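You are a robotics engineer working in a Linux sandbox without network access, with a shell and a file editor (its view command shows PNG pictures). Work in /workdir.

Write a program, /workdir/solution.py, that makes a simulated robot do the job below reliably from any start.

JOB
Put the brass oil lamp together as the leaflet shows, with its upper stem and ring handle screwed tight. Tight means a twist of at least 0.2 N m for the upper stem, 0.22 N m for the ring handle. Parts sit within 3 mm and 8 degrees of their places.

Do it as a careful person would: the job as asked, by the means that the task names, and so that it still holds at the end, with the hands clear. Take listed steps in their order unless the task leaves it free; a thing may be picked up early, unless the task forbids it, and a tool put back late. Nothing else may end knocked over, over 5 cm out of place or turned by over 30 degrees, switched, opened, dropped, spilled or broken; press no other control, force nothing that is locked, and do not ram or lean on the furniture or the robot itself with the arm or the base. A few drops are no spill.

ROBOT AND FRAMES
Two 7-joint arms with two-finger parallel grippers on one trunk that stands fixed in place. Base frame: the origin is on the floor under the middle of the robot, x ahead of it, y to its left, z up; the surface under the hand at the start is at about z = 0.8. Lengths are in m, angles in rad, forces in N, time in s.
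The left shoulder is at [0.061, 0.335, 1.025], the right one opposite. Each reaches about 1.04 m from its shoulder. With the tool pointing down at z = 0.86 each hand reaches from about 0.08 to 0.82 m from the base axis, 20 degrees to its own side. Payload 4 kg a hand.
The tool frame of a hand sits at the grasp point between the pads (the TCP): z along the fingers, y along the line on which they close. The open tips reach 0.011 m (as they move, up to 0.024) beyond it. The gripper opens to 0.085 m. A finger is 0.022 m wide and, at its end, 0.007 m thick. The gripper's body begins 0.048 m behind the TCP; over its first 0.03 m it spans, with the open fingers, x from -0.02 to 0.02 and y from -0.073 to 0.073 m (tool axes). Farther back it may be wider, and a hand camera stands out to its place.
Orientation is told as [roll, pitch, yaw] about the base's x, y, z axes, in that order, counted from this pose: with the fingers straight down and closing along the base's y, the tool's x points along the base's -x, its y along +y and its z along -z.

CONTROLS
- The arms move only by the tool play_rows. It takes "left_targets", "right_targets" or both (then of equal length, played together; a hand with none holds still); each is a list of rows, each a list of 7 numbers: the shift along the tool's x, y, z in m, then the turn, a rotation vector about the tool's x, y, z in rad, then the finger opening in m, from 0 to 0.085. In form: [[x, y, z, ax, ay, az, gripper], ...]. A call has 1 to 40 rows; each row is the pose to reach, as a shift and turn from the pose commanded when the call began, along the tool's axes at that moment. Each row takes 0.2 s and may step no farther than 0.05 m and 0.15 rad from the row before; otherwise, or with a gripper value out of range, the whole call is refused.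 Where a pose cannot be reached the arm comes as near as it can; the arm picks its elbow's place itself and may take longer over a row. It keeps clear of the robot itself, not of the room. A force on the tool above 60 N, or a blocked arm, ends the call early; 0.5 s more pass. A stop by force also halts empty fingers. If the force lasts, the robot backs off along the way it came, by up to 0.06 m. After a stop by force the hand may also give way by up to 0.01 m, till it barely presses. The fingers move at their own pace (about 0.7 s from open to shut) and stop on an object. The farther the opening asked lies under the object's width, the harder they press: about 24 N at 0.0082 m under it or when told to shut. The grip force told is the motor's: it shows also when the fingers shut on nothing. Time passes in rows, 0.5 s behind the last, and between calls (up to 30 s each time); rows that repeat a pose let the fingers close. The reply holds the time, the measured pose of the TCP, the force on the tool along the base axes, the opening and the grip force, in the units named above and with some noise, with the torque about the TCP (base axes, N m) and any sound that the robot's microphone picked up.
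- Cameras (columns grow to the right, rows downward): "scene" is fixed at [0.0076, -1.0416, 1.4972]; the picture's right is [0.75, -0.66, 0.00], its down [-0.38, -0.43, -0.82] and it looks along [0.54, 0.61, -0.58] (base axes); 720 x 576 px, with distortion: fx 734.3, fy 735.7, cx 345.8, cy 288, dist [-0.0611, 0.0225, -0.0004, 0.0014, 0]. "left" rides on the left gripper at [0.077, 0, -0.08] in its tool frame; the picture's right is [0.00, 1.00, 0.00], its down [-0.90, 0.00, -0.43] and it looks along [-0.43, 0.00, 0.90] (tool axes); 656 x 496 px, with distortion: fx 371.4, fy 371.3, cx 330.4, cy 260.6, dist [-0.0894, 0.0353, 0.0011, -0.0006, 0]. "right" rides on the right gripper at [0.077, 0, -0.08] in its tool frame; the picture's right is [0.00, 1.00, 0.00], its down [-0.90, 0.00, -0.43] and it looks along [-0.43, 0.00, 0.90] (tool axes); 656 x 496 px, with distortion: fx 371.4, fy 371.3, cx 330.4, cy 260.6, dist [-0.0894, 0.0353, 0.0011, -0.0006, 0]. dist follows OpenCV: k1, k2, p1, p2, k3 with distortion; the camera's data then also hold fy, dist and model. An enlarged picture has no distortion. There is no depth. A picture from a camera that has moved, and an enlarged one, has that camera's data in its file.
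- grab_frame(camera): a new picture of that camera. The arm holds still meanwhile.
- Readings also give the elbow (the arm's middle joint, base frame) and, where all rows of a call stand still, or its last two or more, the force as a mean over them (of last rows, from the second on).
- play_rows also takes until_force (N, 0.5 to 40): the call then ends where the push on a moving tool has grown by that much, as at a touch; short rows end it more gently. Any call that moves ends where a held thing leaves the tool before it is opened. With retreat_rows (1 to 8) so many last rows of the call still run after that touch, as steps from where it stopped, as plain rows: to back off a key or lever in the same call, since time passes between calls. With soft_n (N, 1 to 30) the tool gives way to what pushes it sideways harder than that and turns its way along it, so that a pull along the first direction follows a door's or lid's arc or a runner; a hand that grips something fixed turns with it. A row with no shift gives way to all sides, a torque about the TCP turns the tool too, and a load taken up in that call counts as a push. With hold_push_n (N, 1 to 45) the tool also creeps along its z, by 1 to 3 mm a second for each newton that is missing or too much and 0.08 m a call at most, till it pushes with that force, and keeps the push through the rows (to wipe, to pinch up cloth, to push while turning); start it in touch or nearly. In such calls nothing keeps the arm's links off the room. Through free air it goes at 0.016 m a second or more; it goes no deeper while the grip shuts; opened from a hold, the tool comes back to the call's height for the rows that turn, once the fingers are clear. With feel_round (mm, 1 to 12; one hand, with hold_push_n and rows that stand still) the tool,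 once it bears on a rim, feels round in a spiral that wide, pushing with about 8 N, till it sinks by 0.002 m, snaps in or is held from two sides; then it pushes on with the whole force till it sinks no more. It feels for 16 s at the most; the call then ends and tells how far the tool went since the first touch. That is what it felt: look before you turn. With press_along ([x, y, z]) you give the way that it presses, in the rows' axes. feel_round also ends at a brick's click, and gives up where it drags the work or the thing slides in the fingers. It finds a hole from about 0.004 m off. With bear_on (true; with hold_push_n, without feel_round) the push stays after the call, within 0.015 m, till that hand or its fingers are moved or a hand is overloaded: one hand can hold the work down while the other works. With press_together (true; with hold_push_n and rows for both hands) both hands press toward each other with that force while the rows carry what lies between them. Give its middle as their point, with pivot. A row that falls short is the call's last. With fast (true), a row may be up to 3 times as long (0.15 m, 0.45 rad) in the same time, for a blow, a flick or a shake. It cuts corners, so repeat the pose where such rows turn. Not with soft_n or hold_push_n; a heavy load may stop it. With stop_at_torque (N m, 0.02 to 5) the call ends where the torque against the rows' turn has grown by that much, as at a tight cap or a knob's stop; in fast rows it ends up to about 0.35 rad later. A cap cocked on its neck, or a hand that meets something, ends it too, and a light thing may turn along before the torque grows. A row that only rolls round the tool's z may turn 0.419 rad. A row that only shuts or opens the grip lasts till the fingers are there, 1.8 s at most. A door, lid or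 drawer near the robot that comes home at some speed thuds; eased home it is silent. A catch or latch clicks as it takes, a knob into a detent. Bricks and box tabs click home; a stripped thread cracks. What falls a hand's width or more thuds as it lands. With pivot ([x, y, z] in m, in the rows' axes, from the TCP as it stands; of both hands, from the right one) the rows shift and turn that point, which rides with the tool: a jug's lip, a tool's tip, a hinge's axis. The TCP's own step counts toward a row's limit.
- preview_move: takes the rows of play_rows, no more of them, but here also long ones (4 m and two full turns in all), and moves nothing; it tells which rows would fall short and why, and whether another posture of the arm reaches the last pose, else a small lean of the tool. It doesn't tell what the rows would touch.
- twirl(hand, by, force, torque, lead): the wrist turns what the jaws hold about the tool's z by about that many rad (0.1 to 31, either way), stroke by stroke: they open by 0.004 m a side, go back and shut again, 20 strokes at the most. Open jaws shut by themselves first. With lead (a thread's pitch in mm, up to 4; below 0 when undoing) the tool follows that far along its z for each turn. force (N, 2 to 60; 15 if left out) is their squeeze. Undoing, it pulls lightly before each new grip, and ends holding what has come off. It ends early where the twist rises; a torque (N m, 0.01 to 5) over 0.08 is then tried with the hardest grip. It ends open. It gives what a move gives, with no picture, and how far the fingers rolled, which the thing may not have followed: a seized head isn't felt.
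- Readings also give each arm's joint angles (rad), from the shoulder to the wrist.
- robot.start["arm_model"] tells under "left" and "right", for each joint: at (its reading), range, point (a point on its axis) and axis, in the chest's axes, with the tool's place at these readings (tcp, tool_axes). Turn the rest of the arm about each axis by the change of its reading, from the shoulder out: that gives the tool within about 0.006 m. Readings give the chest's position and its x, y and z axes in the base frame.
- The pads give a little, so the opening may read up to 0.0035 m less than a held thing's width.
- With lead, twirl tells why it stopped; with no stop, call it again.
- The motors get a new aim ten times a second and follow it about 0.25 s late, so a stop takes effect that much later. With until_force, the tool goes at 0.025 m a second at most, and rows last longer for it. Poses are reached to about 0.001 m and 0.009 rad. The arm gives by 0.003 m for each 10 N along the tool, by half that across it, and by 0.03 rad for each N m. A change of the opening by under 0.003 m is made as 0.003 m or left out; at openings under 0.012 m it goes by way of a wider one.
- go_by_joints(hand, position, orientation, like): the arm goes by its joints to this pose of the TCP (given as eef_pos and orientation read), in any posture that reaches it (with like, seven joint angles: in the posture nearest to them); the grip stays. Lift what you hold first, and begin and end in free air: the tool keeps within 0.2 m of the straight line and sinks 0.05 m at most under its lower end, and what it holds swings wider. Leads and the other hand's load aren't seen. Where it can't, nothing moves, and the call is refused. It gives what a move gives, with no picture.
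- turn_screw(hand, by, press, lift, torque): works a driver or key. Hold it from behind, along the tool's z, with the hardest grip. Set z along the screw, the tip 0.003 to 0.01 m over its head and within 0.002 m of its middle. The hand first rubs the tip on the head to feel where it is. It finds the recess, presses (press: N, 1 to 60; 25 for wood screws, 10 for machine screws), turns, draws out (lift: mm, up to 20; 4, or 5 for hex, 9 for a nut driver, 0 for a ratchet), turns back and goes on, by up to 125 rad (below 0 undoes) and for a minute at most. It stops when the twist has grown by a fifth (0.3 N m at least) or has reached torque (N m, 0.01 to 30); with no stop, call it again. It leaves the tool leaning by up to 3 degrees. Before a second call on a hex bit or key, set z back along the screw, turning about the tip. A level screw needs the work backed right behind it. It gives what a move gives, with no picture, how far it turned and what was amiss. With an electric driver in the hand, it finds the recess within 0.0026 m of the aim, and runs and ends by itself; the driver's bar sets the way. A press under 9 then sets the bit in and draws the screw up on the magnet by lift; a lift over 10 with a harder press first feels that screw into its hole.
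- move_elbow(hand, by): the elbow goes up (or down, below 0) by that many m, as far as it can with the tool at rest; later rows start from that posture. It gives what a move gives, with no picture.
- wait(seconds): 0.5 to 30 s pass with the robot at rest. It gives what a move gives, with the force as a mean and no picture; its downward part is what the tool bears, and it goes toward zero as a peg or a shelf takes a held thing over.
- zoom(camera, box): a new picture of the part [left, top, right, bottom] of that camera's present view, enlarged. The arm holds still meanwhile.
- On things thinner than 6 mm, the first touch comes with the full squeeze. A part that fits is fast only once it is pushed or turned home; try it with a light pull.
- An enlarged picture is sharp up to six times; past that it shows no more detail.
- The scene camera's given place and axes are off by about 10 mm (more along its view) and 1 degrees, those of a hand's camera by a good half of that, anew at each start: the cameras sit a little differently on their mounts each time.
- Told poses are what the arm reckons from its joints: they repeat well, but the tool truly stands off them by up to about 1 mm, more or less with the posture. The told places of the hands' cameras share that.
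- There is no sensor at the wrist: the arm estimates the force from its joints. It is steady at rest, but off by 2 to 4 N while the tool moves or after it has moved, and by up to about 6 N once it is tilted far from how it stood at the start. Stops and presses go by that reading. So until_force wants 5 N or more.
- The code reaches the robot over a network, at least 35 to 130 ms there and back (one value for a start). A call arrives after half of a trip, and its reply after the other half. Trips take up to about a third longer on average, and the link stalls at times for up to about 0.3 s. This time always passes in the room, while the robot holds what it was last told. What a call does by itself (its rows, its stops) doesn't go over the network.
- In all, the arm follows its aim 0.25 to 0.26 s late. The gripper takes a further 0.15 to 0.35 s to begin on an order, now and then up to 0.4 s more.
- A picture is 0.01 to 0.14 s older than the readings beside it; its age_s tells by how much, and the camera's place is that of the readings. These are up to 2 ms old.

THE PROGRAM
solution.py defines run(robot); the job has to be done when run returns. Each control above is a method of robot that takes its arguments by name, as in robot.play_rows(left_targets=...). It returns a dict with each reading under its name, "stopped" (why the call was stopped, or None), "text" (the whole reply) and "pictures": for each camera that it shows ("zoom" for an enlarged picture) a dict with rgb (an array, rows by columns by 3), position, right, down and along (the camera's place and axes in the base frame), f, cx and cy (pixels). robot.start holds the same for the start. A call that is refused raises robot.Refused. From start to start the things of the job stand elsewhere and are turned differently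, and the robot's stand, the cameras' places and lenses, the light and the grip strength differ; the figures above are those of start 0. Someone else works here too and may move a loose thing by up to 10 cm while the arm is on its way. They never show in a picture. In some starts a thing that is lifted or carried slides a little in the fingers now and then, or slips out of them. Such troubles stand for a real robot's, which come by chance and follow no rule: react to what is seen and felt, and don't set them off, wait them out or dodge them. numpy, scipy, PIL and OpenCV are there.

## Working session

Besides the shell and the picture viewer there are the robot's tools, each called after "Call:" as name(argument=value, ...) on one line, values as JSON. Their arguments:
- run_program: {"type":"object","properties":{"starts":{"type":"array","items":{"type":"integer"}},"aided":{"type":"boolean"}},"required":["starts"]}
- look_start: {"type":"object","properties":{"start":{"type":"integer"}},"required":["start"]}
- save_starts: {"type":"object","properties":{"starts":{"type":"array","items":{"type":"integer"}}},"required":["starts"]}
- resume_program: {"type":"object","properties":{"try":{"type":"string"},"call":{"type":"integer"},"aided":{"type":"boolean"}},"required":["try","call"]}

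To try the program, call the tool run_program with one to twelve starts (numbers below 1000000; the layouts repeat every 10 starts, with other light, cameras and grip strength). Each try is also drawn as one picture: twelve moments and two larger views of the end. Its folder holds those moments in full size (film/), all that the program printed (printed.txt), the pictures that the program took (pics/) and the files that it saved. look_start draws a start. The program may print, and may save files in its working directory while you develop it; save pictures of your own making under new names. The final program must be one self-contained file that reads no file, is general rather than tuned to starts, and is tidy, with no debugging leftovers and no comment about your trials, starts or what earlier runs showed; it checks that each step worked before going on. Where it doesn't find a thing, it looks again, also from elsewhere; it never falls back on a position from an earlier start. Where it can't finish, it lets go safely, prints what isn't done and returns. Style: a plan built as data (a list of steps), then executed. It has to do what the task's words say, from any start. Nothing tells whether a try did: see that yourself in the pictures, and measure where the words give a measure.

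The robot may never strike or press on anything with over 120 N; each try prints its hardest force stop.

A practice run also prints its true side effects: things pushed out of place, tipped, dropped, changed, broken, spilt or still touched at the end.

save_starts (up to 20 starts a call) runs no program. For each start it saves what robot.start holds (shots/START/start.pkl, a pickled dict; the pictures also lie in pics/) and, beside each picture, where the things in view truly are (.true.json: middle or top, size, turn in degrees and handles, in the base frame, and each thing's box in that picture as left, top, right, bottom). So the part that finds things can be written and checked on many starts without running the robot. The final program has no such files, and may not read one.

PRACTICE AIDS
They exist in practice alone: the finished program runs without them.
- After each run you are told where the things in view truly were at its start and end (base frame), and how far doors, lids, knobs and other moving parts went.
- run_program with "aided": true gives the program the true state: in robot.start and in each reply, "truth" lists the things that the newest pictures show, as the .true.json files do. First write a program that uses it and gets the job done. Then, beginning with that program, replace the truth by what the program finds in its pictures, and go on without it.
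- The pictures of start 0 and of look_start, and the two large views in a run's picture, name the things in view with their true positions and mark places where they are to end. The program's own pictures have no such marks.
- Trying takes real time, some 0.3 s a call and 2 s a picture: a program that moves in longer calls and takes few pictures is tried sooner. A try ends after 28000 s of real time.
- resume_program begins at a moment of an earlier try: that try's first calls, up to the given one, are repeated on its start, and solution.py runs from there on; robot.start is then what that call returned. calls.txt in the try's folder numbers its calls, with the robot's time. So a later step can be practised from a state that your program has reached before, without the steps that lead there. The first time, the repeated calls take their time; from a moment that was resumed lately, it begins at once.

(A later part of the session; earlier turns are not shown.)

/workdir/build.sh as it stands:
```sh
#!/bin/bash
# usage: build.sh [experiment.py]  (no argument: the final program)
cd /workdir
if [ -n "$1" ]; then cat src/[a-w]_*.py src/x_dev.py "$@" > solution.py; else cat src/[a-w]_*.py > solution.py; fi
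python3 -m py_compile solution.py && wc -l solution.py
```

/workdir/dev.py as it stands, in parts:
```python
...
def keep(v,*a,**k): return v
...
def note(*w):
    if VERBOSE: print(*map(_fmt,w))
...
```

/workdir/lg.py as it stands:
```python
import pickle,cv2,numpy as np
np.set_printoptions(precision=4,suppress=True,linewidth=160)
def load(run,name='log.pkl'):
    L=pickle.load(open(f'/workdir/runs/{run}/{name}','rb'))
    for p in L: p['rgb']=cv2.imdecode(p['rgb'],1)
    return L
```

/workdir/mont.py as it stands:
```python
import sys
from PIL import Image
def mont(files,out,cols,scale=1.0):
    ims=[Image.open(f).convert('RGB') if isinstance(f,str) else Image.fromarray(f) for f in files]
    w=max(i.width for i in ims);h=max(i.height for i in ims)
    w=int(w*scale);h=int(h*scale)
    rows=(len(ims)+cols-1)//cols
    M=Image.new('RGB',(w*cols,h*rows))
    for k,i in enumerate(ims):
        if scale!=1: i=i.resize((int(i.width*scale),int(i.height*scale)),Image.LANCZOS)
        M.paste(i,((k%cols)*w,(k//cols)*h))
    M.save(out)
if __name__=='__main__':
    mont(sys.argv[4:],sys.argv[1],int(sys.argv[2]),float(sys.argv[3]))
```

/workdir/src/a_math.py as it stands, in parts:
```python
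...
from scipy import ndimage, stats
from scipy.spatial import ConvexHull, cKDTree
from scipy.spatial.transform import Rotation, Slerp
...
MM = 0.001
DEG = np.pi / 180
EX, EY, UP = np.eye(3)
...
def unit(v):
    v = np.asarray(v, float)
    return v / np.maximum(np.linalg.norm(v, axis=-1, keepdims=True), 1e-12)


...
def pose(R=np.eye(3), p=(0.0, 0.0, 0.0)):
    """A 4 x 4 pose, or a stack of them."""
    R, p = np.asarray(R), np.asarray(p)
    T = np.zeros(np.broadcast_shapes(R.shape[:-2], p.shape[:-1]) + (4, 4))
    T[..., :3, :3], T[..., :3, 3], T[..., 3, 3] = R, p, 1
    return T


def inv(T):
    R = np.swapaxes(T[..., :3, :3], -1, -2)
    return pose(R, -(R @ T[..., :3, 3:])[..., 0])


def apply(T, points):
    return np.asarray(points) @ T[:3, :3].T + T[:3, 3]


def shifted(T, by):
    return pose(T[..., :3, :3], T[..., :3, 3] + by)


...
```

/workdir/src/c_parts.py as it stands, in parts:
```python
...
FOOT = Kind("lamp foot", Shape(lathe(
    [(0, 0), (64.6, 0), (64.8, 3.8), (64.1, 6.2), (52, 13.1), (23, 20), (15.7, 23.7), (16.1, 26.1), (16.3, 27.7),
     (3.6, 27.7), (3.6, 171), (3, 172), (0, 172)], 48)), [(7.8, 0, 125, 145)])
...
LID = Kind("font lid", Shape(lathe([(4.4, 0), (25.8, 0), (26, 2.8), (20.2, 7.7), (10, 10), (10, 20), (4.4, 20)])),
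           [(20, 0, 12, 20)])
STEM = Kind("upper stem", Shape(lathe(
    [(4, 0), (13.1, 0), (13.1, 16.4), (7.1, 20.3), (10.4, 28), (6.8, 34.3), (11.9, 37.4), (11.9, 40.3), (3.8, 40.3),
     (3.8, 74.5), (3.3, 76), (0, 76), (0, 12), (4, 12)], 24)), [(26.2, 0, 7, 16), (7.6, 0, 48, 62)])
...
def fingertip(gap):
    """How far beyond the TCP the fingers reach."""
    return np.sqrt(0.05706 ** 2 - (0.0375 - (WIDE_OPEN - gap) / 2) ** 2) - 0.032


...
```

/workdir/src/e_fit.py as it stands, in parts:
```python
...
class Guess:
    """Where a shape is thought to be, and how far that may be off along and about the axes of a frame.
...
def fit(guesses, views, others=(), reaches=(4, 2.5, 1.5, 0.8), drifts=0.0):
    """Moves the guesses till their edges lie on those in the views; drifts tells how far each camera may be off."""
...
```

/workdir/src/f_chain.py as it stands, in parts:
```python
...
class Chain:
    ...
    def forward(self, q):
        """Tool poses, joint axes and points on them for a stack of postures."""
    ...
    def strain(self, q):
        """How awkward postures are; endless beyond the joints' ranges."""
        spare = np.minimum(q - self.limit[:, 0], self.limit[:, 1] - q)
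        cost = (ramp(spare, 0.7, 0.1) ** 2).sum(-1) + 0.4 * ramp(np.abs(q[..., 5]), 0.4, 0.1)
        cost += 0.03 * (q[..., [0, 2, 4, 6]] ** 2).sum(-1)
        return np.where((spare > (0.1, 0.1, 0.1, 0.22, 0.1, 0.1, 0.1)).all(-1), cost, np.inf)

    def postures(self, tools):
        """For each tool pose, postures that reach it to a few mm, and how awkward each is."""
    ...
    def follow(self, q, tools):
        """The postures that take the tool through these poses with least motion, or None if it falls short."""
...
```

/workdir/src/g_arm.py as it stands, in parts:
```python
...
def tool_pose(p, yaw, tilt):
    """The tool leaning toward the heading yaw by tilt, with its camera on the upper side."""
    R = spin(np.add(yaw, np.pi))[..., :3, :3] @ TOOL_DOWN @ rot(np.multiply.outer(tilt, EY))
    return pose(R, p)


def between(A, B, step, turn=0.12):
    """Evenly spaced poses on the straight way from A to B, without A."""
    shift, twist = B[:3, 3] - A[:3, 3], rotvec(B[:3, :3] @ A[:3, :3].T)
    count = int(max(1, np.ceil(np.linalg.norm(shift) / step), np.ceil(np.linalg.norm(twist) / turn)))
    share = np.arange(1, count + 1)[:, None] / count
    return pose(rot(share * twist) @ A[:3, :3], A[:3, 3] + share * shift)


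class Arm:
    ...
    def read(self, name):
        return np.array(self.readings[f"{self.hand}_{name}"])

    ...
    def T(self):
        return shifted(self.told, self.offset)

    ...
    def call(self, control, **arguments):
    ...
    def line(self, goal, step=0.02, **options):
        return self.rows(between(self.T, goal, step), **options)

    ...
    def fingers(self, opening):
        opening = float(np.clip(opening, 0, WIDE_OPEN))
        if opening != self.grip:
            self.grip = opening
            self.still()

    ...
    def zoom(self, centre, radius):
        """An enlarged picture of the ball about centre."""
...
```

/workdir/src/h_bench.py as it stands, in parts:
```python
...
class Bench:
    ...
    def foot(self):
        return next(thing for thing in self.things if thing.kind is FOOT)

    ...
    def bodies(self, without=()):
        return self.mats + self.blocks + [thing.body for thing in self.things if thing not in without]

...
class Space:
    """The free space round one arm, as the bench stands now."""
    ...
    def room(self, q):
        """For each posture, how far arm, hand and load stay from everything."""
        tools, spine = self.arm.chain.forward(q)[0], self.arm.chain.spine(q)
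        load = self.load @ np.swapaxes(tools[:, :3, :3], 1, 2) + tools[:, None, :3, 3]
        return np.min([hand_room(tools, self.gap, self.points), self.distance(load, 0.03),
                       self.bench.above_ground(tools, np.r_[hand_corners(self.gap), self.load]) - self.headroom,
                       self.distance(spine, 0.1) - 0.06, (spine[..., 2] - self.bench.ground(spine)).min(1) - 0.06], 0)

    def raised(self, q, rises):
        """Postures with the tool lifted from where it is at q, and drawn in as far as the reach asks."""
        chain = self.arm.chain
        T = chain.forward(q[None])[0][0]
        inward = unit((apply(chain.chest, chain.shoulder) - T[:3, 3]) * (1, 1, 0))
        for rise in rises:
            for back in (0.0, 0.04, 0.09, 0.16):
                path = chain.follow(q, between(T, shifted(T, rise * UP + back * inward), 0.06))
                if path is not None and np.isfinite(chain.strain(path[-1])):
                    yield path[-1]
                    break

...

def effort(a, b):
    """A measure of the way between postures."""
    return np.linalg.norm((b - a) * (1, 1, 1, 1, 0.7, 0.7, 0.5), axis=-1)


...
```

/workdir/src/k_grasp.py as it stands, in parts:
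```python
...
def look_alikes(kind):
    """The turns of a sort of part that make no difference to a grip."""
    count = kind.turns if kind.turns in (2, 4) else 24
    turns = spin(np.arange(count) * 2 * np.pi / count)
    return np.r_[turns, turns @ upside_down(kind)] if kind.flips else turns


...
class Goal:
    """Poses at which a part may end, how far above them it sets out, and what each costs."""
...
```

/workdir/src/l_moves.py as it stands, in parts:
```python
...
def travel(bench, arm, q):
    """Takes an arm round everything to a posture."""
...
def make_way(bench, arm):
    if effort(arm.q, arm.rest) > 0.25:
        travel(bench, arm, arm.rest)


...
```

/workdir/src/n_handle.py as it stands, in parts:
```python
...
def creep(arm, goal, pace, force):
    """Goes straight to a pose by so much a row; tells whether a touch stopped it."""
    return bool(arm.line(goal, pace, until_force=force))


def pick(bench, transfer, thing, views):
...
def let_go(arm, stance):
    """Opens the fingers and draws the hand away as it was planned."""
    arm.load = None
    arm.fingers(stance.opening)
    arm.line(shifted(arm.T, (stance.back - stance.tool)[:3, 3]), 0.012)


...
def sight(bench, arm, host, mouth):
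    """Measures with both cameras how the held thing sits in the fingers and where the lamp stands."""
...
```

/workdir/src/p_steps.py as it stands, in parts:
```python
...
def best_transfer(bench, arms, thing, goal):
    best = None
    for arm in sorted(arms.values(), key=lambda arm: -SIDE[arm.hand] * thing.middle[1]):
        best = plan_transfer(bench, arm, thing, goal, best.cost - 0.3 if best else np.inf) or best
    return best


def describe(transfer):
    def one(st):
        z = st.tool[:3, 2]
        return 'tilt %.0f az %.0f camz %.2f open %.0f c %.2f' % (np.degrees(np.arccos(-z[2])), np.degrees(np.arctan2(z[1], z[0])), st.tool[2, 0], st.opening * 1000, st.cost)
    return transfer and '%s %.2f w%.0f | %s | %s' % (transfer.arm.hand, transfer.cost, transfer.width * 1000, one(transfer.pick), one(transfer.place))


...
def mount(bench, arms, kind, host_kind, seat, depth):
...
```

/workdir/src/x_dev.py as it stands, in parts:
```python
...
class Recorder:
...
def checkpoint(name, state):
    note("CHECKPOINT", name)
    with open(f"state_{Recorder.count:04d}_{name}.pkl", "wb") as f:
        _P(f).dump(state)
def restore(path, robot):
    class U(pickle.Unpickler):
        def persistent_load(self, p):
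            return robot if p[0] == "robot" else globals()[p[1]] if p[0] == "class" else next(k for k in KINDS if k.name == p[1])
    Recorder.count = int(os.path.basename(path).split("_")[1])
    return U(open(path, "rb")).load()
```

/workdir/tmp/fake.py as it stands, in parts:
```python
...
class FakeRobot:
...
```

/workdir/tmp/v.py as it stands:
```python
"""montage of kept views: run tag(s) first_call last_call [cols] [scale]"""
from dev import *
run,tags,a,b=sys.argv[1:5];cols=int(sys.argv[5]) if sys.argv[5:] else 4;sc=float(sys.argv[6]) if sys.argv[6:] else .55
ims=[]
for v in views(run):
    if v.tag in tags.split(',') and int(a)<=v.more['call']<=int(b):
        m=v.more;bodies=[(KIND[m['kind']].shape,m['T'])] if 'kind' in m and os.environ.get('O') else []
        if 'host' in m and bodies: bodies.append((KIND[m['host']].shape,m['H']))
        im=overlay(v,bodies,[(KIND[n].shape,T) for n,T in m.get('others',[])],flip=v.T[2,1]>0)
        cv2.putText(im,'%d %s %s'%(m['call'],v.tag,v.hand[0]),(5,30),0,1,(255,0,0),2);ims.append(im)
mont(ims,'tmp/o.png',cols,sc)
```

View /workdir/tmp/o.png

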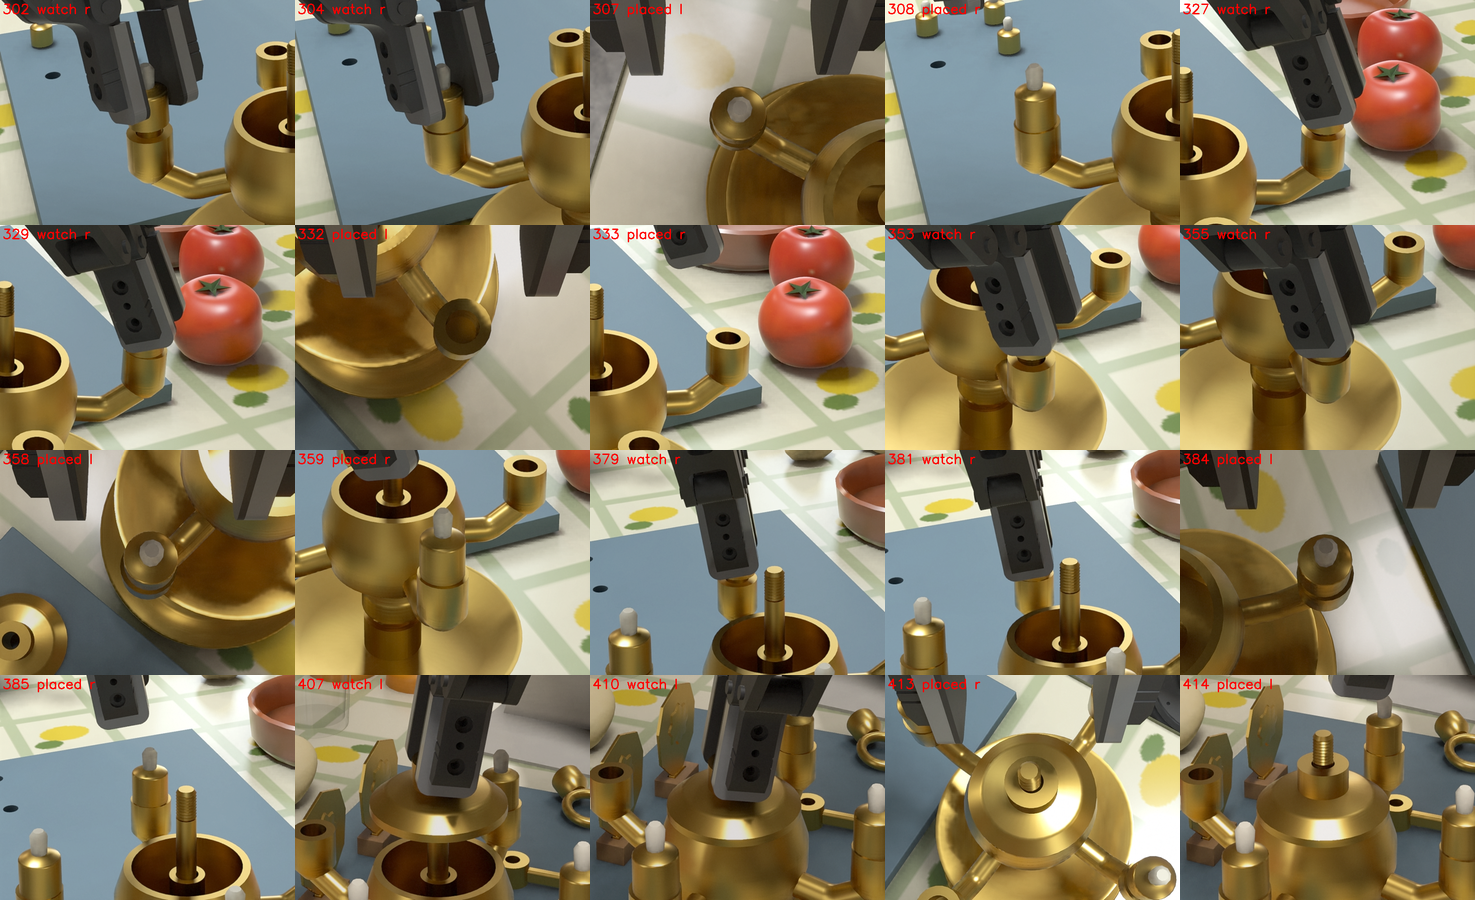

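```bash
cd /workdir
cat > tmp/e5.py <<'E'
def run(robot):
    robot = Recorder(robot)
    bench, arms = restore("/workdir/runs/015_start34/state_0414_lid.pkl", robot)
    transfer = mount(bench, arms, STEM, FOOT, (0, 0, 160), 12)
    arm = transfer.arm; stem = arm.load
    checkpoint("stemheld", (bench, arms, transfer))
    note("stem z", (stem.T - bench.foot.T)[:3, 3] / MM)
    let_go(arm, transfer.place)
    for eye in (arm, arm.other):
        keep(eye.zoom(stem.middle, 0.06), "placed", kind=STEM.name, T=stem.T)
    robot.wait(seconds=2)
    keep(arm.other.zoom(stem.middle, 0.06), "placed", kind=STEM.name, T=stem.T)
    checkpoint("stemfree", (bench, arms))
E
./build.sh tmp/e5.py; grep -n '^41[3-5]' runs/015_start34/calls.txt | cut -c1-200
```

```text
1999 solution.py
413:413 604.9 s zoom
414:414 605.0 s zoom
```

Call:
resume_program(try="015_start34", call=414)

```text
start 34: the program ran to its end; ended at 665 s after 32 calls; force stops 0; side effects: none; picture: runs/016_start34/film.png
truly, at the start (base frame, m): lamp foot middle [0.699, -0.064, 0.886], turned -92.0 degrees; baluster middle [0.544, 0.227, 0.833], turned -55.0 degrees; drip pan middle [0.725, 0.24, 0.822], turned -90.0 degrees; brass bead middle [0.554, 0.136, 0.823], turned -3.0 degrees; oil font middle [0.71, 0.11, 0.834], turned -45.0 degrees; wick holder middle [0.57, 0.27, 0.822], turned -90.0 degrees; wick holder middle [0.564, 0.31, 0.818], turned -158.0 degrees; wick holder middle [0.62, 0.27, 0.822], turned -90.0 degrees; wick holder middle [0.62, 0.22, 0.822], turned -90.0 degrees; font lid middle [0.585, -0.205, 0.824], turned -90.0 degrees; shade bar middle [0.659, -0.288, 0.822], turned -178.0 degrees; fluted collar middle [0.578, -0.378, 0.82], turned -52.0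 degrees; lamp shade middle [0.75, -0.22, 0.85], turned 0.0 degrees; lamp shade middle [0.75, -0.295, 0.85], turned 0.0 degrees; upper stem middle [0.785, -0.186, 0.826], turned -169.0 degrees; ring handle middle [0.639, -0.388, 0.822], turned -136.0 degrees
truly, at the end (base frame, m): lamp foot middle [0.627, -0.09, 0.886], turned -90.0 degrees; baluster middle [0.628, -0.089, 0.847], turned 160.0 degrees; drip pan middle [0.628, -0.089, 0.874], turned 175.0 degrees; brass bead middle [0.627, -0.09, 0.891], turned 9.0 degrees; oil font middle [0.628, -0.09, 0.92], turned -6.0 degrees; wick holder middle [0.686, -0.096, 0.946], turned -80.0 degrees; wick holder middle [0.57, -0.085, 0.946], turned -38.0 degrees; wick holder middle [0.633, -0.033, 0.946], turned -128.0 degrees; wick holder middle [0.622, -0.148, 0.946], turned -117.0 degrees; font lid middle [0.628, -0.089, 0.95], turned -80.0 degrees; shade bar middle [0.659, -0.288, 0.822], turned -178.0 degrees; fluted collar middle [0.578, -0.378, 0.82], turned -52.0 degrees; lamp shade middle [0.75, -0.22, 0.85], turned 0.0 degrees; lamp shade middle [0.75, -0.295, 0.85], turned 0.0 degrees; upper stem middle [0.627, -0.09, 1.003], turned -175.0 degrees; ring handle middle [0.639, -0.388, 0.822], turned -136.0 degrees
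solution.py:1769: RuntimeWarning: invalid value encountered in divide
  "lamp", (lamp.borne / lamp.shown).round(2), (lamp.T - host.T)[:3, 3] / MM, heading(lamp.T @ inv(host.T)) / DEG)
```

```bash
cd /workdir; cut -c1-210 runs/016_start34/log.txt; O=1 python3 -m tmp.v 016_start34 close,sight,watch,placed 0 999 5 0.45
```

```text
# 414 cpu11 plan upper stem right 3.12 w26 | tilt 13 az 62 camz -0.20 open 37 c 1.41 | tilt 80 az -13 camz 0.98 open 44 c 1.06
415 t617 play_rows r n1 [ 0.   0.   0.   0.   0.   0.  37.2]  -> [ 616.5  -95.  1016.2] F [-1.   0.4  1.8] M [ 0.05 -0.19 -0.26] gap 37.6/0 
416 t620 play_rows r n10 [ 33.54  64.08 -78.95   4.38  -2.54  62.07  37.2 ]  -> [ 666.5 -139.1 1099.9] F [-0.4  1.9 -0.5] M [-0.22 -0.07 -0.15] gap 37.6/0 
417 t623 play_rows r n10 [107.8   15.68 211.16   1.18  -2.25  59.3   37.2 ]  -> [ 775.6 -172.4  892.1] F [-1.4 -1.8 -1.1] M [ 0.37 -0.39 -0.03] gap 37.6/0 
418 t624 play_rows r n1 [-0.03  0.14 -0.04  0.11 -0.05  0.02 37.2 ]  -> [ 775.5 -172.1  892.1] F [-1.6 -1.7 -0.8] M [ 0.37 -0.4  -0.04] gap 37.6/0 
419 zoom r {'box': [173, 97, 492, 339]}
# 419 cpu11 pick upper stem right [0.7  0.67 0.8  0.69] [-0.76  0.58 -0.79] [0.14 0.28 0.29]
420 t625 play_rows r n1 [ 0.01  0.62  0.63 -0.2  -0.21 -0.08 37.2 ]  -> [ 774.9 -171.5  891.2] F [ 0.1 -1.1  0.7] M [ 0.27 -0.11  0.05] gap 37.6/0 
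421 t627 play_rows r n9 [ 0.28  0.09 44.7  -0.2  -0.21 -0.08 37.2 ] {'until_force': 12} -> [ 779.7 -162.5  847.8] F [ 0.6  0.9 -0.2] M [ 0.14 -0.09  0.17] gap 37.6/0 
422 t628 play_rows r n1 [0. 0. 0. 0. 0. 0. 0.]  -> [ 779.5 -162.4  848.5] F [-0.4 -0.3 -0.3] M [ 0.32 -0.17  0.07] gap 25.9/23 
# 422 cpu11 gripped 25.90 26.20 [-0.06  0.3   0.87]
423 t630 play_rows r n5 [ -7.26  -3.66 -34.04   0.     0.     0.     0.  ]  -> [ 779.8 -162.2  882.8] F [-0.2  1.2 -1.8] M [ 0.02 -0.25 -0.16] gap 25.9/23 
424 t634 play_rows r n8 [ -27.71   64.78 -224.     -0.04    0.06   -0.12    0.  ]  -> [ 691.1 -183.6 1098.7] F [ 0.5 -0.3 -1. ] M [ 0.28 -0.05  0.01] gap 25.9/23 
425 t638 go_by_joints r {'position': [0.724, 0.107, 1.179]} -> [ 723.7  108.1 1178.3] F [ 2.3  0.1 -1.9] M [ 0.28 -0.1  -0.01] gap 25.9/23 
426 t642 go_by_joints r {'position': [0.711, 0.137, 1.245]} -> [ 711.3  136.4 1245.2] F [ 1.5  1.2 -0.9] M [ 0.14 -0.15 -0.44] gap 25.9/23 
427 t646 go_by_joints r {'position': [0.607, -0.086, 1.2]} -> [ 606.9  -85.6 1199.6] F [0.  2.6 3. ] M [ 0.03  0.42 -0.69] gap 25.9/23 
428 t648 play_rows r n7 [-196.99   -0.14   34.25   -0.13   -0.05    0.18    0.  ]  -> [606.5 -84.6 999.5] F [1.4 3.4 3. ] M [ 0.04  0.15 -0.69] gap 25.9/23 
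429 t649 play_rows r n1 [ 0.67  1.55 -0.07  0.06  0.12 -0.01  0.  ]  -> [ 606.4  -86.5 1000.2] F [0.8 4.4 2.6] M [-0.05  0.21 -0.91] gap 25.9/23 
430 zoom r {'box': [140, 145, 527, 438]}
431 zoom l {'box': [260, 161, 394, 263]}
# 431 cpu14 sight upper stem [0.7  0.49] [1.17 0.69 1.45] [-1.18 -0.48 -0.33] lamp [0.66 0.72] [ 0.62 -0.66  0.1 ] 0.00
432 t651 play_rows r n4 [ -7.8  -46.33 -43.46   0.     0.     0.     0.  ]  -> [ 573.8  -31.1 1000. ] F [1.1 1.  3.1] M [ 0.22  0.2  -0.42] gap 25.9/23 
433 zoom r {'box': [188, 98, 597, 407]}
434 zoom l {'box': [234, 133, 410, 266]}
# 434 cpu15 sight upper stem [0.8  0.78] [ 0.41  0.43 -0.67] [-0.9  -0.01 -0.56] lamp [0.75  nan] [-1.76  1.59 -0.74] -0.02
435 t653 play_rows r n7 [ 5.61 43.99 41.72  2.23  0.61  0.79  0.  ]  -> [604.3 -84.4 998.8] F [0.  2.1 2.7] M [ 0.03  0.28 -0.48] gap 25.9/23 
436 t655 play_rows r n5 [-8.59 -0.37  1.25 -0.1  -0.11 -0.26  0.  ]  -> [604.8 -83.5 990.3] F [0.9 3.6 3.4] M [ 0.1   0.3  -0.66] gap 25.9/22 
# 436 cpu15 over [0.54 0.28 0.17] [ 0.2  -0.15  0.06]
437 t658 play_rows r n13 [-12.07   0.69   1.52  -0.1   -0.1   -0.22   0.  ] {'until_force': 6} -> [604.9 -84.2 977.9] F [2.5 0.5 3.6] M [-0.01  0.3  -0.61] gap 25.6/23 
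# 437 cpu15 entry False [ 0.64 -0.42 -8.23]
438 zoom l {'box': [273, 162, 381, 244]}
439 t660 play_rows r n9 [-8.77 -0.12  0.77  0.17  0.18  0.18  0.  ] {'until_force': 7} -> [604.8 -84.1 977.7] F [2.  0.5 5.2] M [-0.01  0.28 -0.58] gap 25.6/23 stopped in row 6 (right hand): TOUCH
# 439 cpu15 seat True [ 0.54 -0.32  3.57]
440 zoom l {'box': [272, 162, 381, 244]}
# 440 cpu15 CHECKPOINT stemheld
# 440 cpu15 stem z [  0.31  -0.79 163.68]
441 t661 play_rows r n1 [ 0.   0.   0.   0.   0.   0.  44.2]  -> [603.6 -83.2 977.6] F [0.3 3.8 4.2] M [ 0.09  0.2  -0.71] gap 43.9/0 
442 t662 play_rows r n4 [  0.52  -1.79 -44.96   0.     0.     0.    44.2 ]  -> [560.3 -72.8 986.2] F [-0.3  2.5  4. ] M [ 0.11  0.19 -0.76] gap 43.9/0 
443 zoom r {'box': [161, 79, 522, 352]}
444 zoom l {'box': [247, 143, 407, 264]}
445 t665 wait r {'seconds': 2} -> [560.7 -72.9 985.7] F [-0.4  2.3  4. ] M [ 0.11  0.19 -0.73] gap 43.9/0 
446 zoom l {'box': [247, 143, 407, 264]}
# 446 cpu15 CHECKPOINT stemfree
```

View /workdir/tmp/o.png

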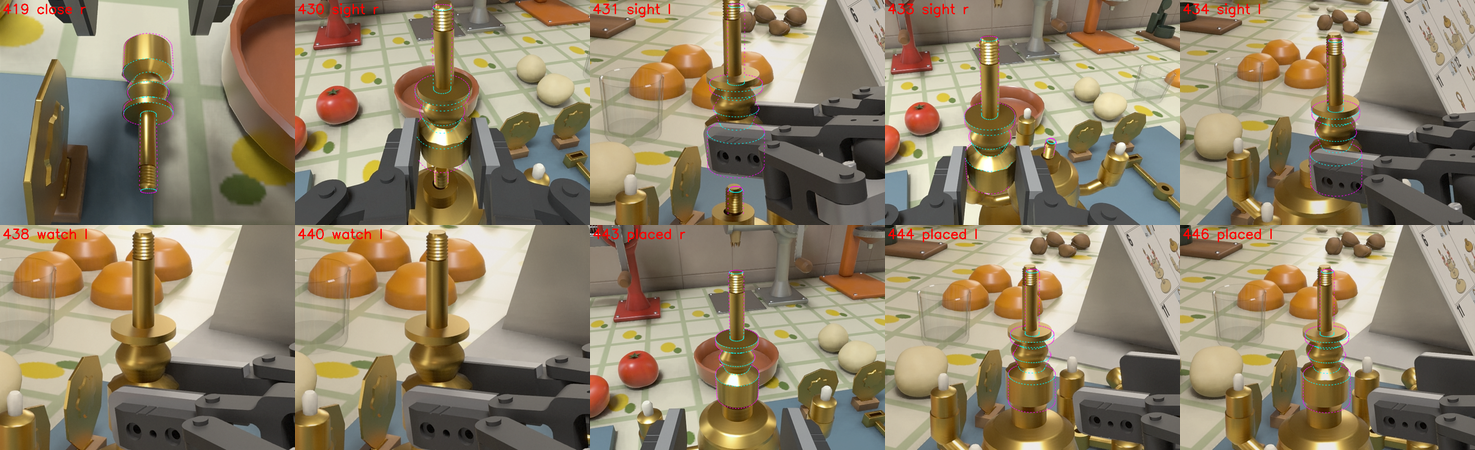

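```bash
cd /workdir && cat > tmp/e6.py <<'E'
def run(robot):
    robot = Recorder(robot)
    bench, arms = restore("/workdir/runs/016_start34/state_0446_stemfree.pkl", robot)
    stem = next(t for t in bench.things if t.kind is STEM)
    stem.T = pose(stem.T[:3, :3], bench.foot.T[:3, 3] + 0.165 * UP)
    arm = arms["right"]
    at = stem.T[:3, 3] + (9 * MM + fingertip(0.026)) * UP
    tools = tool_pose(np.tile(at, (24, 1)), np.arange(24) * np.pi / 12, np.zeros(24))
    q, cost = arm.chain.postures(shifted(tools, 0.075 * UP))
    cost = cost + np.abs(q[..., 6])
    k = np.unravel_index(cost.argmin(), cost.shape)
    tool = tools[k[0]]
    q = arm.chain.follow(q[k], [shifted(tool, 0.075 * UP)])[-1]
    note("q", q, cost.min())
    arm.fingers(0.044)
    travel(bench, arm, q)
    arm.line(shifted(tool, 0.075 * UP))
    views = [keep(eye.zoom(stem.middle, 0.05), "close", kind=STEM.name, T=stem.T) for eye in (arm, arm.other)]
    g = Guess(*stem.body, (2 * MM, 2 * MM, 2 * MM, 0.03, 0.03, 0.001))
    fit([g], views, bench.bodies([stem]), (4, 2.5, 1.5, 0.8, 0.5), (0.0, 1.5 * MM))
    note("stem", g.borne / g.shown, (g.T - stem.T)[:3, 3] / MM, g.T[:3, 2] / DEG)
    tool = shifted(tool, (g.T - stem.T)[:3, 3]); stem.T = g.T
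    creep(arm, tool, 5 * MM, 10)
    note("at", (arm.T - tool)[:3, 3] / MM)
    keep(arm.other.zoom(stem.middle, 0.05), "watch")
    checkpoint("around", (bench, arms))
    for _ in range(7):
        r = arm.call("twirl", hand=arm.hand, by=6.28, force=15, torque=0.3, lead=1.25)
        note("twirl", arm.q[6], (arm.T - tool)[:3, 3] / MM)
        keep(arm.other.zoom(stem.middle - 0.025 * UP, 0.05), "watch")
        if r["stopped"]:
            break
    checkpoint("twirled", (bench, arms))
E
./build.sh tmp/e6.py; tail -2 runs/016_start34/calls.txt
```

```text
2019 solution.py
445 664.8 s wait
446 664.9 s zoom
```

Call:
resume_program(try="016_start34", call=446)

```text
start 34: the program crashed; ended at 666 s after 1 calls; force stops 0; side effects: none; picture: runs/017_start34/film.png
truly, at the start (base frame, m): lamp foot middle [0.699, -0.064, 0.886], turned -92.0 degrees; baluster middle [0.544, 0.227, 0.833], turned -55.0 degrees; drip pan middle [0.725, 0.24, 0.822], turned -90.0 degrees; brass bead middle [0.554, 0.136, 0.823], turned -3.0 degrees; oil font middle [0.71, 0.11, 0.834], turned -45.0 degrees; wick holder middle [0.57, 0.27, 0.822], turned -90.0 degrees; wick holder middle [0.564, 0.31, 0.818], turned -158.0 degrees; wick holder middle [0.62, 0.27, 0.822], turned -90.0 degrees; wick holder middle [0.62, 0.22, 0.822], turned -90.0 degrees; font lid middle [0.585, -0.205, 0.824], turned -90.0 degrees; shade bar middle [0.659, -0.288, 0.822], turned -178.0 degrees; fluted collar middle [0.578, -0.378, 0.82], turned -52.0 degrees; lamp shade middle [0.75, -0.22, 0.85], turned 0.0 degrees; lamp shade middle [0.75, -0.295, 0.85], turned 0.0 degrees; upper stem middle [0.785, -0.186, 0.826], turned -169.0 degrees; ring handle middle [0.639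, -0.388, 0.822], turned -136.0 degrees
truly, at the end (base frame, m): lamp foot middle [0.627, -0.09, 0.886], turned -90.0 degrees; baluster middle [0.628, -0.089, 0.847], turned 160.0 degrees; drip pan middle [0.628, -0.089, 0.874], turned 175.0 degrees; brass bead middle [0.627, -0.09, 0.891], turned 9.0 degrees; oil font middle [0.628, -0.09, 0.92], turned -6.0 degrees; wick holder middle [0.686, -0.096, 0.946], turned -80.0 degrees; wick holder middle [0.57, -0.085, 0.946], turned -38.0 degrees; wick holder middle [0.633, -0.033, 0.946], turned -128.0 degrees; wick holder middle [0.622, -0.148, 0.946], turned -117.0 degrees; font lid middle [0.628, -0.089, 0.95], turned -80.0 degrees; shade bar middle [0.659, -0.288, 0.822], turned -178.0 degrees; fluted collar middle [0.578, -0.378, 0.82], turned -52.0 degrees; lamp shade middle [0.75, -0.22, 0.85], turned 0.0 degrees; lamp shade middle [0.75, -0.295, 0.85], turned 0.0 degrees; upper stem middle [0.627, -0.09, 1.003], turned -175.0 degrees; ring handle middle [0.639, -0.388, 0.822], turned -136.0 degrees
Traceback (most recent call last):
  File "solution.py", line 2002, in run
    travel(bench, arm, q)
    ~~~~~~^^^^^^^^^^^^^^^
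  File "solution.py", line 1534, in travel
    raise Trouble("there is no free way for the arm")
<run_path>.Trouble: there is no free way for the arm
```

```bash
cd /workdir && cat > tmp/t19.py <<'E'
from dev import *
bench, arms = restore("/workdir/runs/016_start34/state_0446_stemfree.pkl", None)
stem = next(t for t in bench.things if t.kind is STEM)
stem.T = pose(stem.T[:3, :3], bench.foot.T[:3, 3] + 0.165 * UP)
arm = arms["right"]
at = stem.T[:3, 3] + (9 * MM + fingertip(0.026)) * UP
tools = tool_pose(np.tile(at, (24, 1)), np.arange(24) * np.pi / 12, np.zeros(24))
q, cost = arm.chain.postures(shifted(tools, 0.075 * UP))
print(cost.min(1))
cost = cost + np.abs(q[..., 6])
k = np.unravel_index(cost.argmin(), cost.shape)
tool = tools[k[0]]
q = arm.chain.follow(q[k], [shifted(tool, 0.075 * UP)])[-1]
print(arm.q,q,at)
sp=Space(bench,arm);print(sp.room(np.array([arm.q,q])))
for r in (q,arm.q): print([ (a.round(2),sp.room(a[None])) for a in sp.raised(r,[.03,.1,.15])])
print(sp.room(np.linspace(arm.q,q,20))*1000)
E
python3 -m tmp.t19; tail -5 runs/015_start35/log.txt | cut -c1-200
```

```text
[0.7715 0.7672 0.7671 0.7711 0.7785 0.7893 0.8043 0.8235 0.8467 0.874  0.9054 0.9441 1.2237 1.2889 1.2859 1.2871 1.011  0.917  0.8838 0.8548 0.8299 0.8091
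 0.7924 0.7799]
[ 0.984  0.738 -0.024  2.108 -1.255 -1.325  0.269] [ 0.3173  0.8448 -0.3502  0.5044  0.2676  1.8148  0.0349] [ 0.6254 -0.0892  0.9989]
[0.0214 0.0217]
[(array([ 0.28,  0.71, -0.37,  0.67,  0.25,  1.78,  0.01]), array([0.03])), (array([ 0.27,  0.6 , -0.38,  0.65,  0.23,  1.92,  0.01]), array([0.03]))]
[(array([ 0.98,  0.66, -0.03,  2.1 , -1.28, -1.3 ,  0.35]), array([0.03])), (array([ 0.98,  0.49, -0.03,  2.06, -1.34, -1.24,  0.57]), array([0.03])), (array([ 0.97,  0.39, -0.04,  2.  , -1.4 , -1.21,  0.74]), array([0.03]))]
[ 21.3821   1.7846  26.229   30.      30.      30.      25.0569   3.8858 -12.4481 -18.2999 -25.5111 -21.341  -16.637  -18.2316  -5.0208  12.0481  30.
  30.      25.5499  21.7269]
410 t627 play_rows r n1 [-0.49  0.38  0.91 -0.45 -0.31 -0.04 38.  ]  -> [642.5 -55.  894.9] F [-1.6 -1.1  1.3] M [ 0.11 -0.35 -0.01] gap 38.0/0 
411 t629 play_rows r n9 [ 0.06 -0.51 44.75  0.17  0.32  0.08 38.  ] {'until_force': 12} -> [648.6 -50.6 850.9] F [-0.5 -1.1  3.2] M [ 0.15 -0.05  0.05] gap 38.0/0 
412 t631 play_rows r n1 [0. 0. 0. 0. 0. 0. 0.]  -> [648.5 -50.6 851.1] F [-0.8 -1.   3.4] M [ 0.14 -0.07  0.05] gap 20.8/28 
# 412 cpu74 gripped 20.80 20.00 [-0.38  0.29  0.31]
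413 t632 play_rows r n5 [  6.2    0.14 -34.45   0.     0.     0.     0.  ]  -> [649.4 -50.9 886.1] F [-3.  -0.8 -2.1] M [ 0.14 -0.46 -0.08] gap 20.8/28 
```

```bash
cd /workdir && python3 - <<'E'
s=open('src/h_bench.py').read()
a=s.index('    def raised(');b=s.index('def effort(')
s=s[:a]+'''    def raised(self, q):
        """Postures with the tool drawn back or lifted from where it is at q, and drawn in as far as the reach asks."""
        chain = self.arm.chain
        T = chain.forward(q[None])[0][0]
        inward = unit((apply(chain.chest, chain.shoulder) - T[:3, 3]) * (1, 1, 0))
        rises = self.bench.table + np.array([0.12, 0.2, 0.3, 0.4]) - T[2, 3]
        for shift in [-0.06 * T[:3, 2], 0.04 * UP, *np.outer(rises[rises > 0.05], UP)]:
            for back in (0.0, 0.04, 0.09, 0.16):
                path = chain.follow(q, between(T, shifted(T, shift + back * inward), 0.06))
                if path is not None and np.isfinite(chain.strain(path[-1])):
                    yield path[-1]
                    break

    def scattered(self, start, goal, count):
        """Free postures round the straight way from start to goal, clear of the trunk."""
        chain, chance = self.arm.chain, np.random.default_rng(count)
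        q = start + (goal - start) * chance.random((20 * count, 1)) + chance.normal(0, 0.3, (20 * count, 7))
        tools, _, joints = chain.forward(q)
        q = q[np.isfinite(chain.strain(q)) & (tools[:, 0, 3] > 0.33) & (joints[:, 5, 0] > 0.25) & (joints[:, 3, 1] * chain.side > 0.2)
              & (tools[:, 2, 3] < self.bench.table + 0.55)][:3 * count]
        return list(q[self.room(q) > self.MARGIN][:count]) if len(q) else []

    def route(self, start, goal):
        """Postures from start to goal between which the joints may go evenly, or None."""
        chain, nodes = self.arm.chain, [start, goal]
        ends = chain.forward(np.array(nodes))[0][:, :3, 3]
        at_ends = np.minimum(self.room(np.array(nodes)) - 3 * MM, self.MARGIN)

        @functools.cache
        def clear(i, j):
            q = np.linspace(nodes[i], nodes[j], 3 + int(np.abs(nodes[j] - nodes[i]) @ (30, 30, 25, 25, 14, 14, 5)))
            away = np.linalg.norm(chain.forward(q)[0][:, None, :3, 3] - ends, axis=-1)
            needed = np.minimum((at_ends + 0.12 * away).min(1), self.MARGIN)
            return all((self.room(q[k::5]) >= needed[k::5]).all() for k in range(min(5, len(q))))

        if clear(0, 1):
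            return nodes
        for more in (lambda: [q for via in (start, goal, (start + goal) / 2) for q in self.raised(via)],
                     lambda: self.scattered(start, goal, 40)):
            nodes += more()
            lengths = effort(np.array(nodes)[:, None], np.array(nodes)) + 0.3
            for _ in range(300):
                before, way = csgraph.dijkstra(lengths, indices=0, return_predecessors=True)[1], [1]
                while way[0] > 0:
                    way.insert(0, before[way[0]])
                if way[0] < 0:
                    break
                legs = sorted(zip(way, way[1:]), key=min)
                blocked = next((leg for leg in legs if not clear(*sorted(leg))), None)
                if blocked is None:
                    return [nodes[k] for k in way]
                lengths[blocked] = lengths[blocked[::-1]] = np.inf
        return None


'''+s[b:]
open('src/h_bench.py','w').write(s)
s=open('src/a_math.py').read()
s=s.replace("from scipy.spatial import ConvexHull","from scipy.sparse import csgraph\nfrom scipy.spatial import ConvexHull")
open('src/a_math.py','w').write(s)
E
cat >> tmp/t19.py <<'E'
t0=time.time();r=sp.route(arm.q,q);print(time.time()-t0,r and np.array(r), r and arm.chain.forward(np.array(r))[0][:,:3,3])
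from tmp.fake import FakeRobot
bench, arms = restore("/workdir/runs/015_start35/state_0402_holder.pkl", None)
FakeRobot(arms)
lid=next(t for t in bench.things if t.kind is LID)
tr=best_transfer(bench,arms,lid,Goal(bench.foot.T@pose(p=.14*UP)@look_alikes(LID),.044));print(describe(tr))
arm=tr.arm;make_way(bench,arm.other);travel(bench,arm,tr.pick.q_above);arm.load=lid;arm.hold=inv(tr.pick.tool)@tr.pick.part;arm.grip=0;arm.readings['right_finger_gap']=.02
sp=Space(bench,arm);print(sp.room(np.array([arm.q,tr.place.q_above])))
t0=time.time();r=sp.route(arm.q,tr.place.q_above);print(time.time()-t0,r and np.array(r), r and arm.chain.forward(np.array(r))[0][:,:3,3])
E
python3 -m tmp.t19 | tail -22
```

```text
[0.7715 0.7672 0.7671 0.7711 0.7785 0.7893 0.8043 0.8235 0.8467 0.874  0.9054 0.9441 1.2237 1.2889 1.2859 1.2871 1.011  0.917  0.8838 0.8548 0.8299 0.8091
 0.7924 0.7799]
[ 0.984  0.738 -0.024  2.108 -1.255 -1.325  0.269] [ 0.3173  0.8448 -0.3502  0.5044  0.2676  1.8148  0.0349] [ 0.6254 -0.0892  0.9989]
[0.0214 0.0217]Traceback (most recent call last):
  File "<frozen runpy>", line 203, in _run_module_as_main
  File "<frozen runpy>", line 88, in _run_code
  File "/workdir/tmp/t19.py", line 16, in <module>
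    for r in (q,arm.q): print([ (a.round(2),sp.room(a[None])) for a in sp.raised(r,[.03,.1,.15])])
                                                                       ~~~~~~~~~^^^^^^^^^^^^^^^^
TypeError: Space.raised() takes 2 positional arguments but 3 were given
```

```bash
cd /workdir && sed -i '/sp.raised/d; /print(cost.min/d; /linspace/d' tmp/t19.py && python3 -m tmp.t19 | tail -22
```

```text
[ 0.984  0.738 -0.024  2.108 -1.255 -1.325  0.269] [ 0.3173  0.8448 -0.3502  0.5044  0.2676  1.8148  0.0349] [ 0.6254 -0.0892  0.9989]
[0.0214 0.0217]
2.425092935562134 [[ 0.984   0.738  -0.024   2.108  -1.255  -1.325   0.269 ]
 [ 0.9771  0.4623 -0.0326  2.0414 -1.3596 -1.2354  0.6141]
 [ 0.1813  0.3185  0.0447  1.2585 -0.4127  0.4975  0.1161]
 [ 0.3173  0.8448 -0.3502  0.5044  0.2676  1.8148  0.0349]] [[ 0.5609 -0.0739  0.9863]
 [ 0.5609 -0.0739  1.0999]
 [ 0.7619 -0.1675  1.2848]
 [ 0.6253 -0.0892  1.0739]]
right 1.37 w20 | tilt 10 az 31 camz 0.17 open 38 c 0.13 | tilt 10 az 45 camz 0.17 open 38 c 0.43
[0.0187 0.013 ]
0.21572399139404297 [[ 0.2518  0.8606 -0.3928  1.132   0.3357  1.0326 -0.1119]
 [ 0.2526  0.8249 -0.4047  1.0691  0.3209  1.1287 -0.0958]
 [ 0.4303  0.7625 -0.3879  0.6033  0.2824  1.6325 -0.0211]
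 [ 0.5652  0.914  -0.3545  0.5555  0.2763  1.5241 -0.0083]] [[ 0.6487 -0.0504  0.8857]
 [ 0.6487 -0.0504  0.9257]
 [ 0.6079  0.0055  1.1006]
 [ 0.605   0.0977  1.0204]]
```

```bash
cd /workdir && ./build.sh tmp/e6.py
```

```text
2033 solution.py
```

Call:
resume_program(try="016_start34", call=446)

```text
start 34: the program ran to its end; ended at 827 s after 21 calls; force stops 0; side effects: none; picture: runs/018_start34/film.png
truly, at the start (base frame, m): lamp foot middle [0.699, -0.064, 0.886], turned -92.0 degrees; baluster middle [0.544, 0.227, 0.833], turned -55.0 degrees; drip pan middle [0.725, 0.24, 0.822], turned -90.0 degrees; brass bead middle [0.554, 0.136, 0.823], turned -3.0 degrees; oil font middle [0.71, 0.11, 0.834], turned -45.0 degrees; wick holder middle [0.57, 0.27, 0.822], turned -90.0 degrees; wick holder middle [0.564, 0.31, 0.818], turned -158.0 degrees; wick holder middle [0.62, 0.27, 0.822], turned -90.0 degrees; wick holder middle [0.62, 0.22, 0.822], turned -90.0 degrees; font lid middle [0.585, -0.205, 0.824], turned -90.0 degrees; shade bar middle [0.659, -0.288, 0.822], turned -178.0 degrees; fluted collar middle [0.578, -0.378, 0.82], turned -52.0 degrees; lamp shade middle [0.75, -0.22, 0.85], turned 0.0 degrees; lamp shade middle [0.75, -0.295, 0.85], turned 0.0 degrees; upper stem middle [0.785, -0.186, 0.826], turned -169.0 degrees; ring handle middle [0.639, -0.388, 0.822], turned -136.0 degrees
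truly, at the end (base frame, m): lamp foot middle [0.627, -0.09, 0.886], turned -90.0 degrees; baluster middle [0.628, -0.089, 0.847], turned 160.0 degrees; drip pan middle [0.628, -0.089, 0.874], turned 174.0 degrees; brass bead middle [0.627, -0.09, 0.891], turned 8.0 degrees; oil font middle [0.628, -0.09, 0.92], turned -6.0 degrees; wick holder middle [0.686, -0.096, 0.946], turned -81.0 degrees; wick holder middle [0.57, -0.084, 0.946], turned -39.0 degrees; wick holder middle [0.634, -0.033, 0.946], turned -129.0 degrees; wick holder middle [0.621, -0.148, 0.946], turned -117.0 degrees; font lid middle [0.628, -0.089, 0.95], turned -81.0 degrees; shade bar middle [0.659, -0.288, 0.822], turned -178.0 degrees; fluted collar middle [0.578, -0.378, 0.82], turned -52.0 degrees; lamp shade middle [0.75, -0.22, 0.85], turned 0.0 degrees; lamp shade middle [0.75, -0.295, 0.85], turned 0.0 degrees; upper stem middle [0.627, -0.09, 0.998], turned 171.0 degrees; ring handle middle [0.639, -0.388, 0.822], turned -136.0 degrees
```

```bash
cd /workdir; cut -c1-420 runs/018_start34/log.txt; python3 -m tmp.v 018_start34 close,sight,watch,placed 0 999 4 0.55
```

```text
# 446 cpu1 q [ 0.32  0.84 -0.35  0.5   0.27  1.81  0.03] 0.80
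447 t666 play_rows r n1 [ 0.  0.  0.  0.  0.  0. 44.]  -> [560.7 -72.8 985.8] F [-0.4  2.4  3.9] M [ 0.11  0.18 -0.75] gap 43.9/0 
448 t669 play_rows r n4 [112.8   -2.21 -18.4   -0.06   0.04  -0.11  44.  ]  -> [ 560.5  -73.  1100. ] F [-1.2  2.4  4.4] M [ 0.1   0.28 -0.72] gap 43.9/0 
449 t672 play_rows r n8 [ 125.52 -102.23  123.13   26.08   -8.98   17.27   44.  ]  -> [ 720.3   -2.7 1205.9] F [0.  1.5 1. ] M [ 0.02 -0.21 -0.54] gap 43.9/0 
450 t675 go_by_joints r {'position': [0.762, -0.167, 1.285]} -> [ 761.9 -167.1 1284.4] F [-0.2  1.8  2. ] M [ 0.02 -0.03 -0.68] gap 43.9/0 
451 t677 play_rows r n7 [-160.62  -67.77   41.99    3.4   -34.24  -17.35   44.  ]  -> [ 703.1  -65.  1150.2] F [-0.1  0.3  0.3] M [ 0.15 -0.03 -0.2 ] gap 43.9/0 
452 t680 go_by_joints r {'position': [0.625, -0.089, 1.074]} -> [ 625.5  -88.7 1073.9] F [-0.5 -1.   0.1] M [ 0.37 -0.19  0.1 ] gap 43.9/0 
453 t680 play_rows r n1 [-0.94  0.41 -0.08  0.11 -0.    0.23 44.  ]  -> [ 624.9  -89.3 1073.7] F [ 1.4  0.  -0.6] M [0.15 0.13 0.14] gap 43.9/0 
454 zoom r {'box': [196, 161, 468, 367]}
455 zoom l {'box': [260, 153, 393, 255]}
# 455 cpu3 stem [0.77 0.78] [ 1.54 -1.65  0.21] [ 0.15  0.22 57.3 ]
456 t684 play_rows r n15 [ 0.55  2.24 74.51  0.11  0.11 -0.29 44.  ] {'until_force': 10} -> [626.7 -91.2 998.7] F [0.6 0.8 1.1] M [ 0.04 -0.04  0.17] gap 43.9/0 
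# 456 cpu3 at [ 0.26 -0.03 -0.5 ]
457 zoom l {'box': [261, 155, 394, 255]}
# 457 cpu4 CHECKPOINT around
458 t717 twirl r {'by': 6.28, 'force': 15, 'torque': 0.3, 'lead': 1.25} -> [626.8 -89.6 998.4] F [-0.1  0.   0.8] M [ 0.04 -0.14 -0.03] gap 38.9/0 
    TEXT fingers rolled: 6.283 | strokes: 4
# 458 cpu4 twirl 0.05 [ 0.36  1.57 -0.8 ]
459 zoom l {'box': [262, 133, 393, 232]}
460 t750 twirl r {'by': 6.28, 'force': 15, 'torque': 0.3, 'lead': 1.25} -> [627.  -89.6 997.8] F [-0.1  1.8 -0.1] M [-0.11 -0.09  0.02] gap 38.9/0 
    TEXT fingers rolled: 6.283 | strokes: 4
# 460 cpu4 twirl 0.08 [ 0.56  1.57 -1.4 ]
461 zoom l {'box': [262, 133, 393, 232]}
462 t773 twirl r {'by': 6.28, 'force': 15, 'torque': 0.3, 'lead': 1.25} -> [627.  -89.6 996.5] F [-0.7  0.   1.2] M [ 0.13 -0.19  0.02] gap 38.9/0 
    TEXT fingers rolled: 6.283 | strokes: 3
# 462 cpu4 twirl -2.83 [ 0.56  1.57 -2.7 ]
463 zoom l {'box': [262, 133, 393, 232]}
464 t805 twirl r {'by': 6.28, 'force': 15, 'torque': 0.3, 'lead': 1.25} -> [627.4 -89.2 996.1] F [-0.6 -0.3 -1.2] M [ 0.19 -0.22  0.06] gap 38.9/0 
    TEXT fingers rolled: 6.283 | strokes: 3
# 464 cpu4 twirl -2.81 [ 0.96  1.97 -3.1 ]
465 zoom l {'box': [262, 133, 393, 232]}
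466 t827 twirl r {'by': 6.28, 'force': 15, 'torque': 0.3, 'lead': 1.25} -> [627.1 -89.4 996.1] F [ 0.3 -1.   0.7] M [ 0.17 -0.09 -0.02] gap 39.2/0 the twist at the wrist rose to the torque asked for
    TEXT fingers rolled: 0.035 | strokes: 2 | stopped: the twist at the wrist rose to the torque asked for
# 466 cpu4 twirl -0.18 [ 0.66  1.77 -3.1 ]
467 zoom l {'box': [262, 133, 393, 232]}
# 467 cpu4 CHECKPOINT twirled
```

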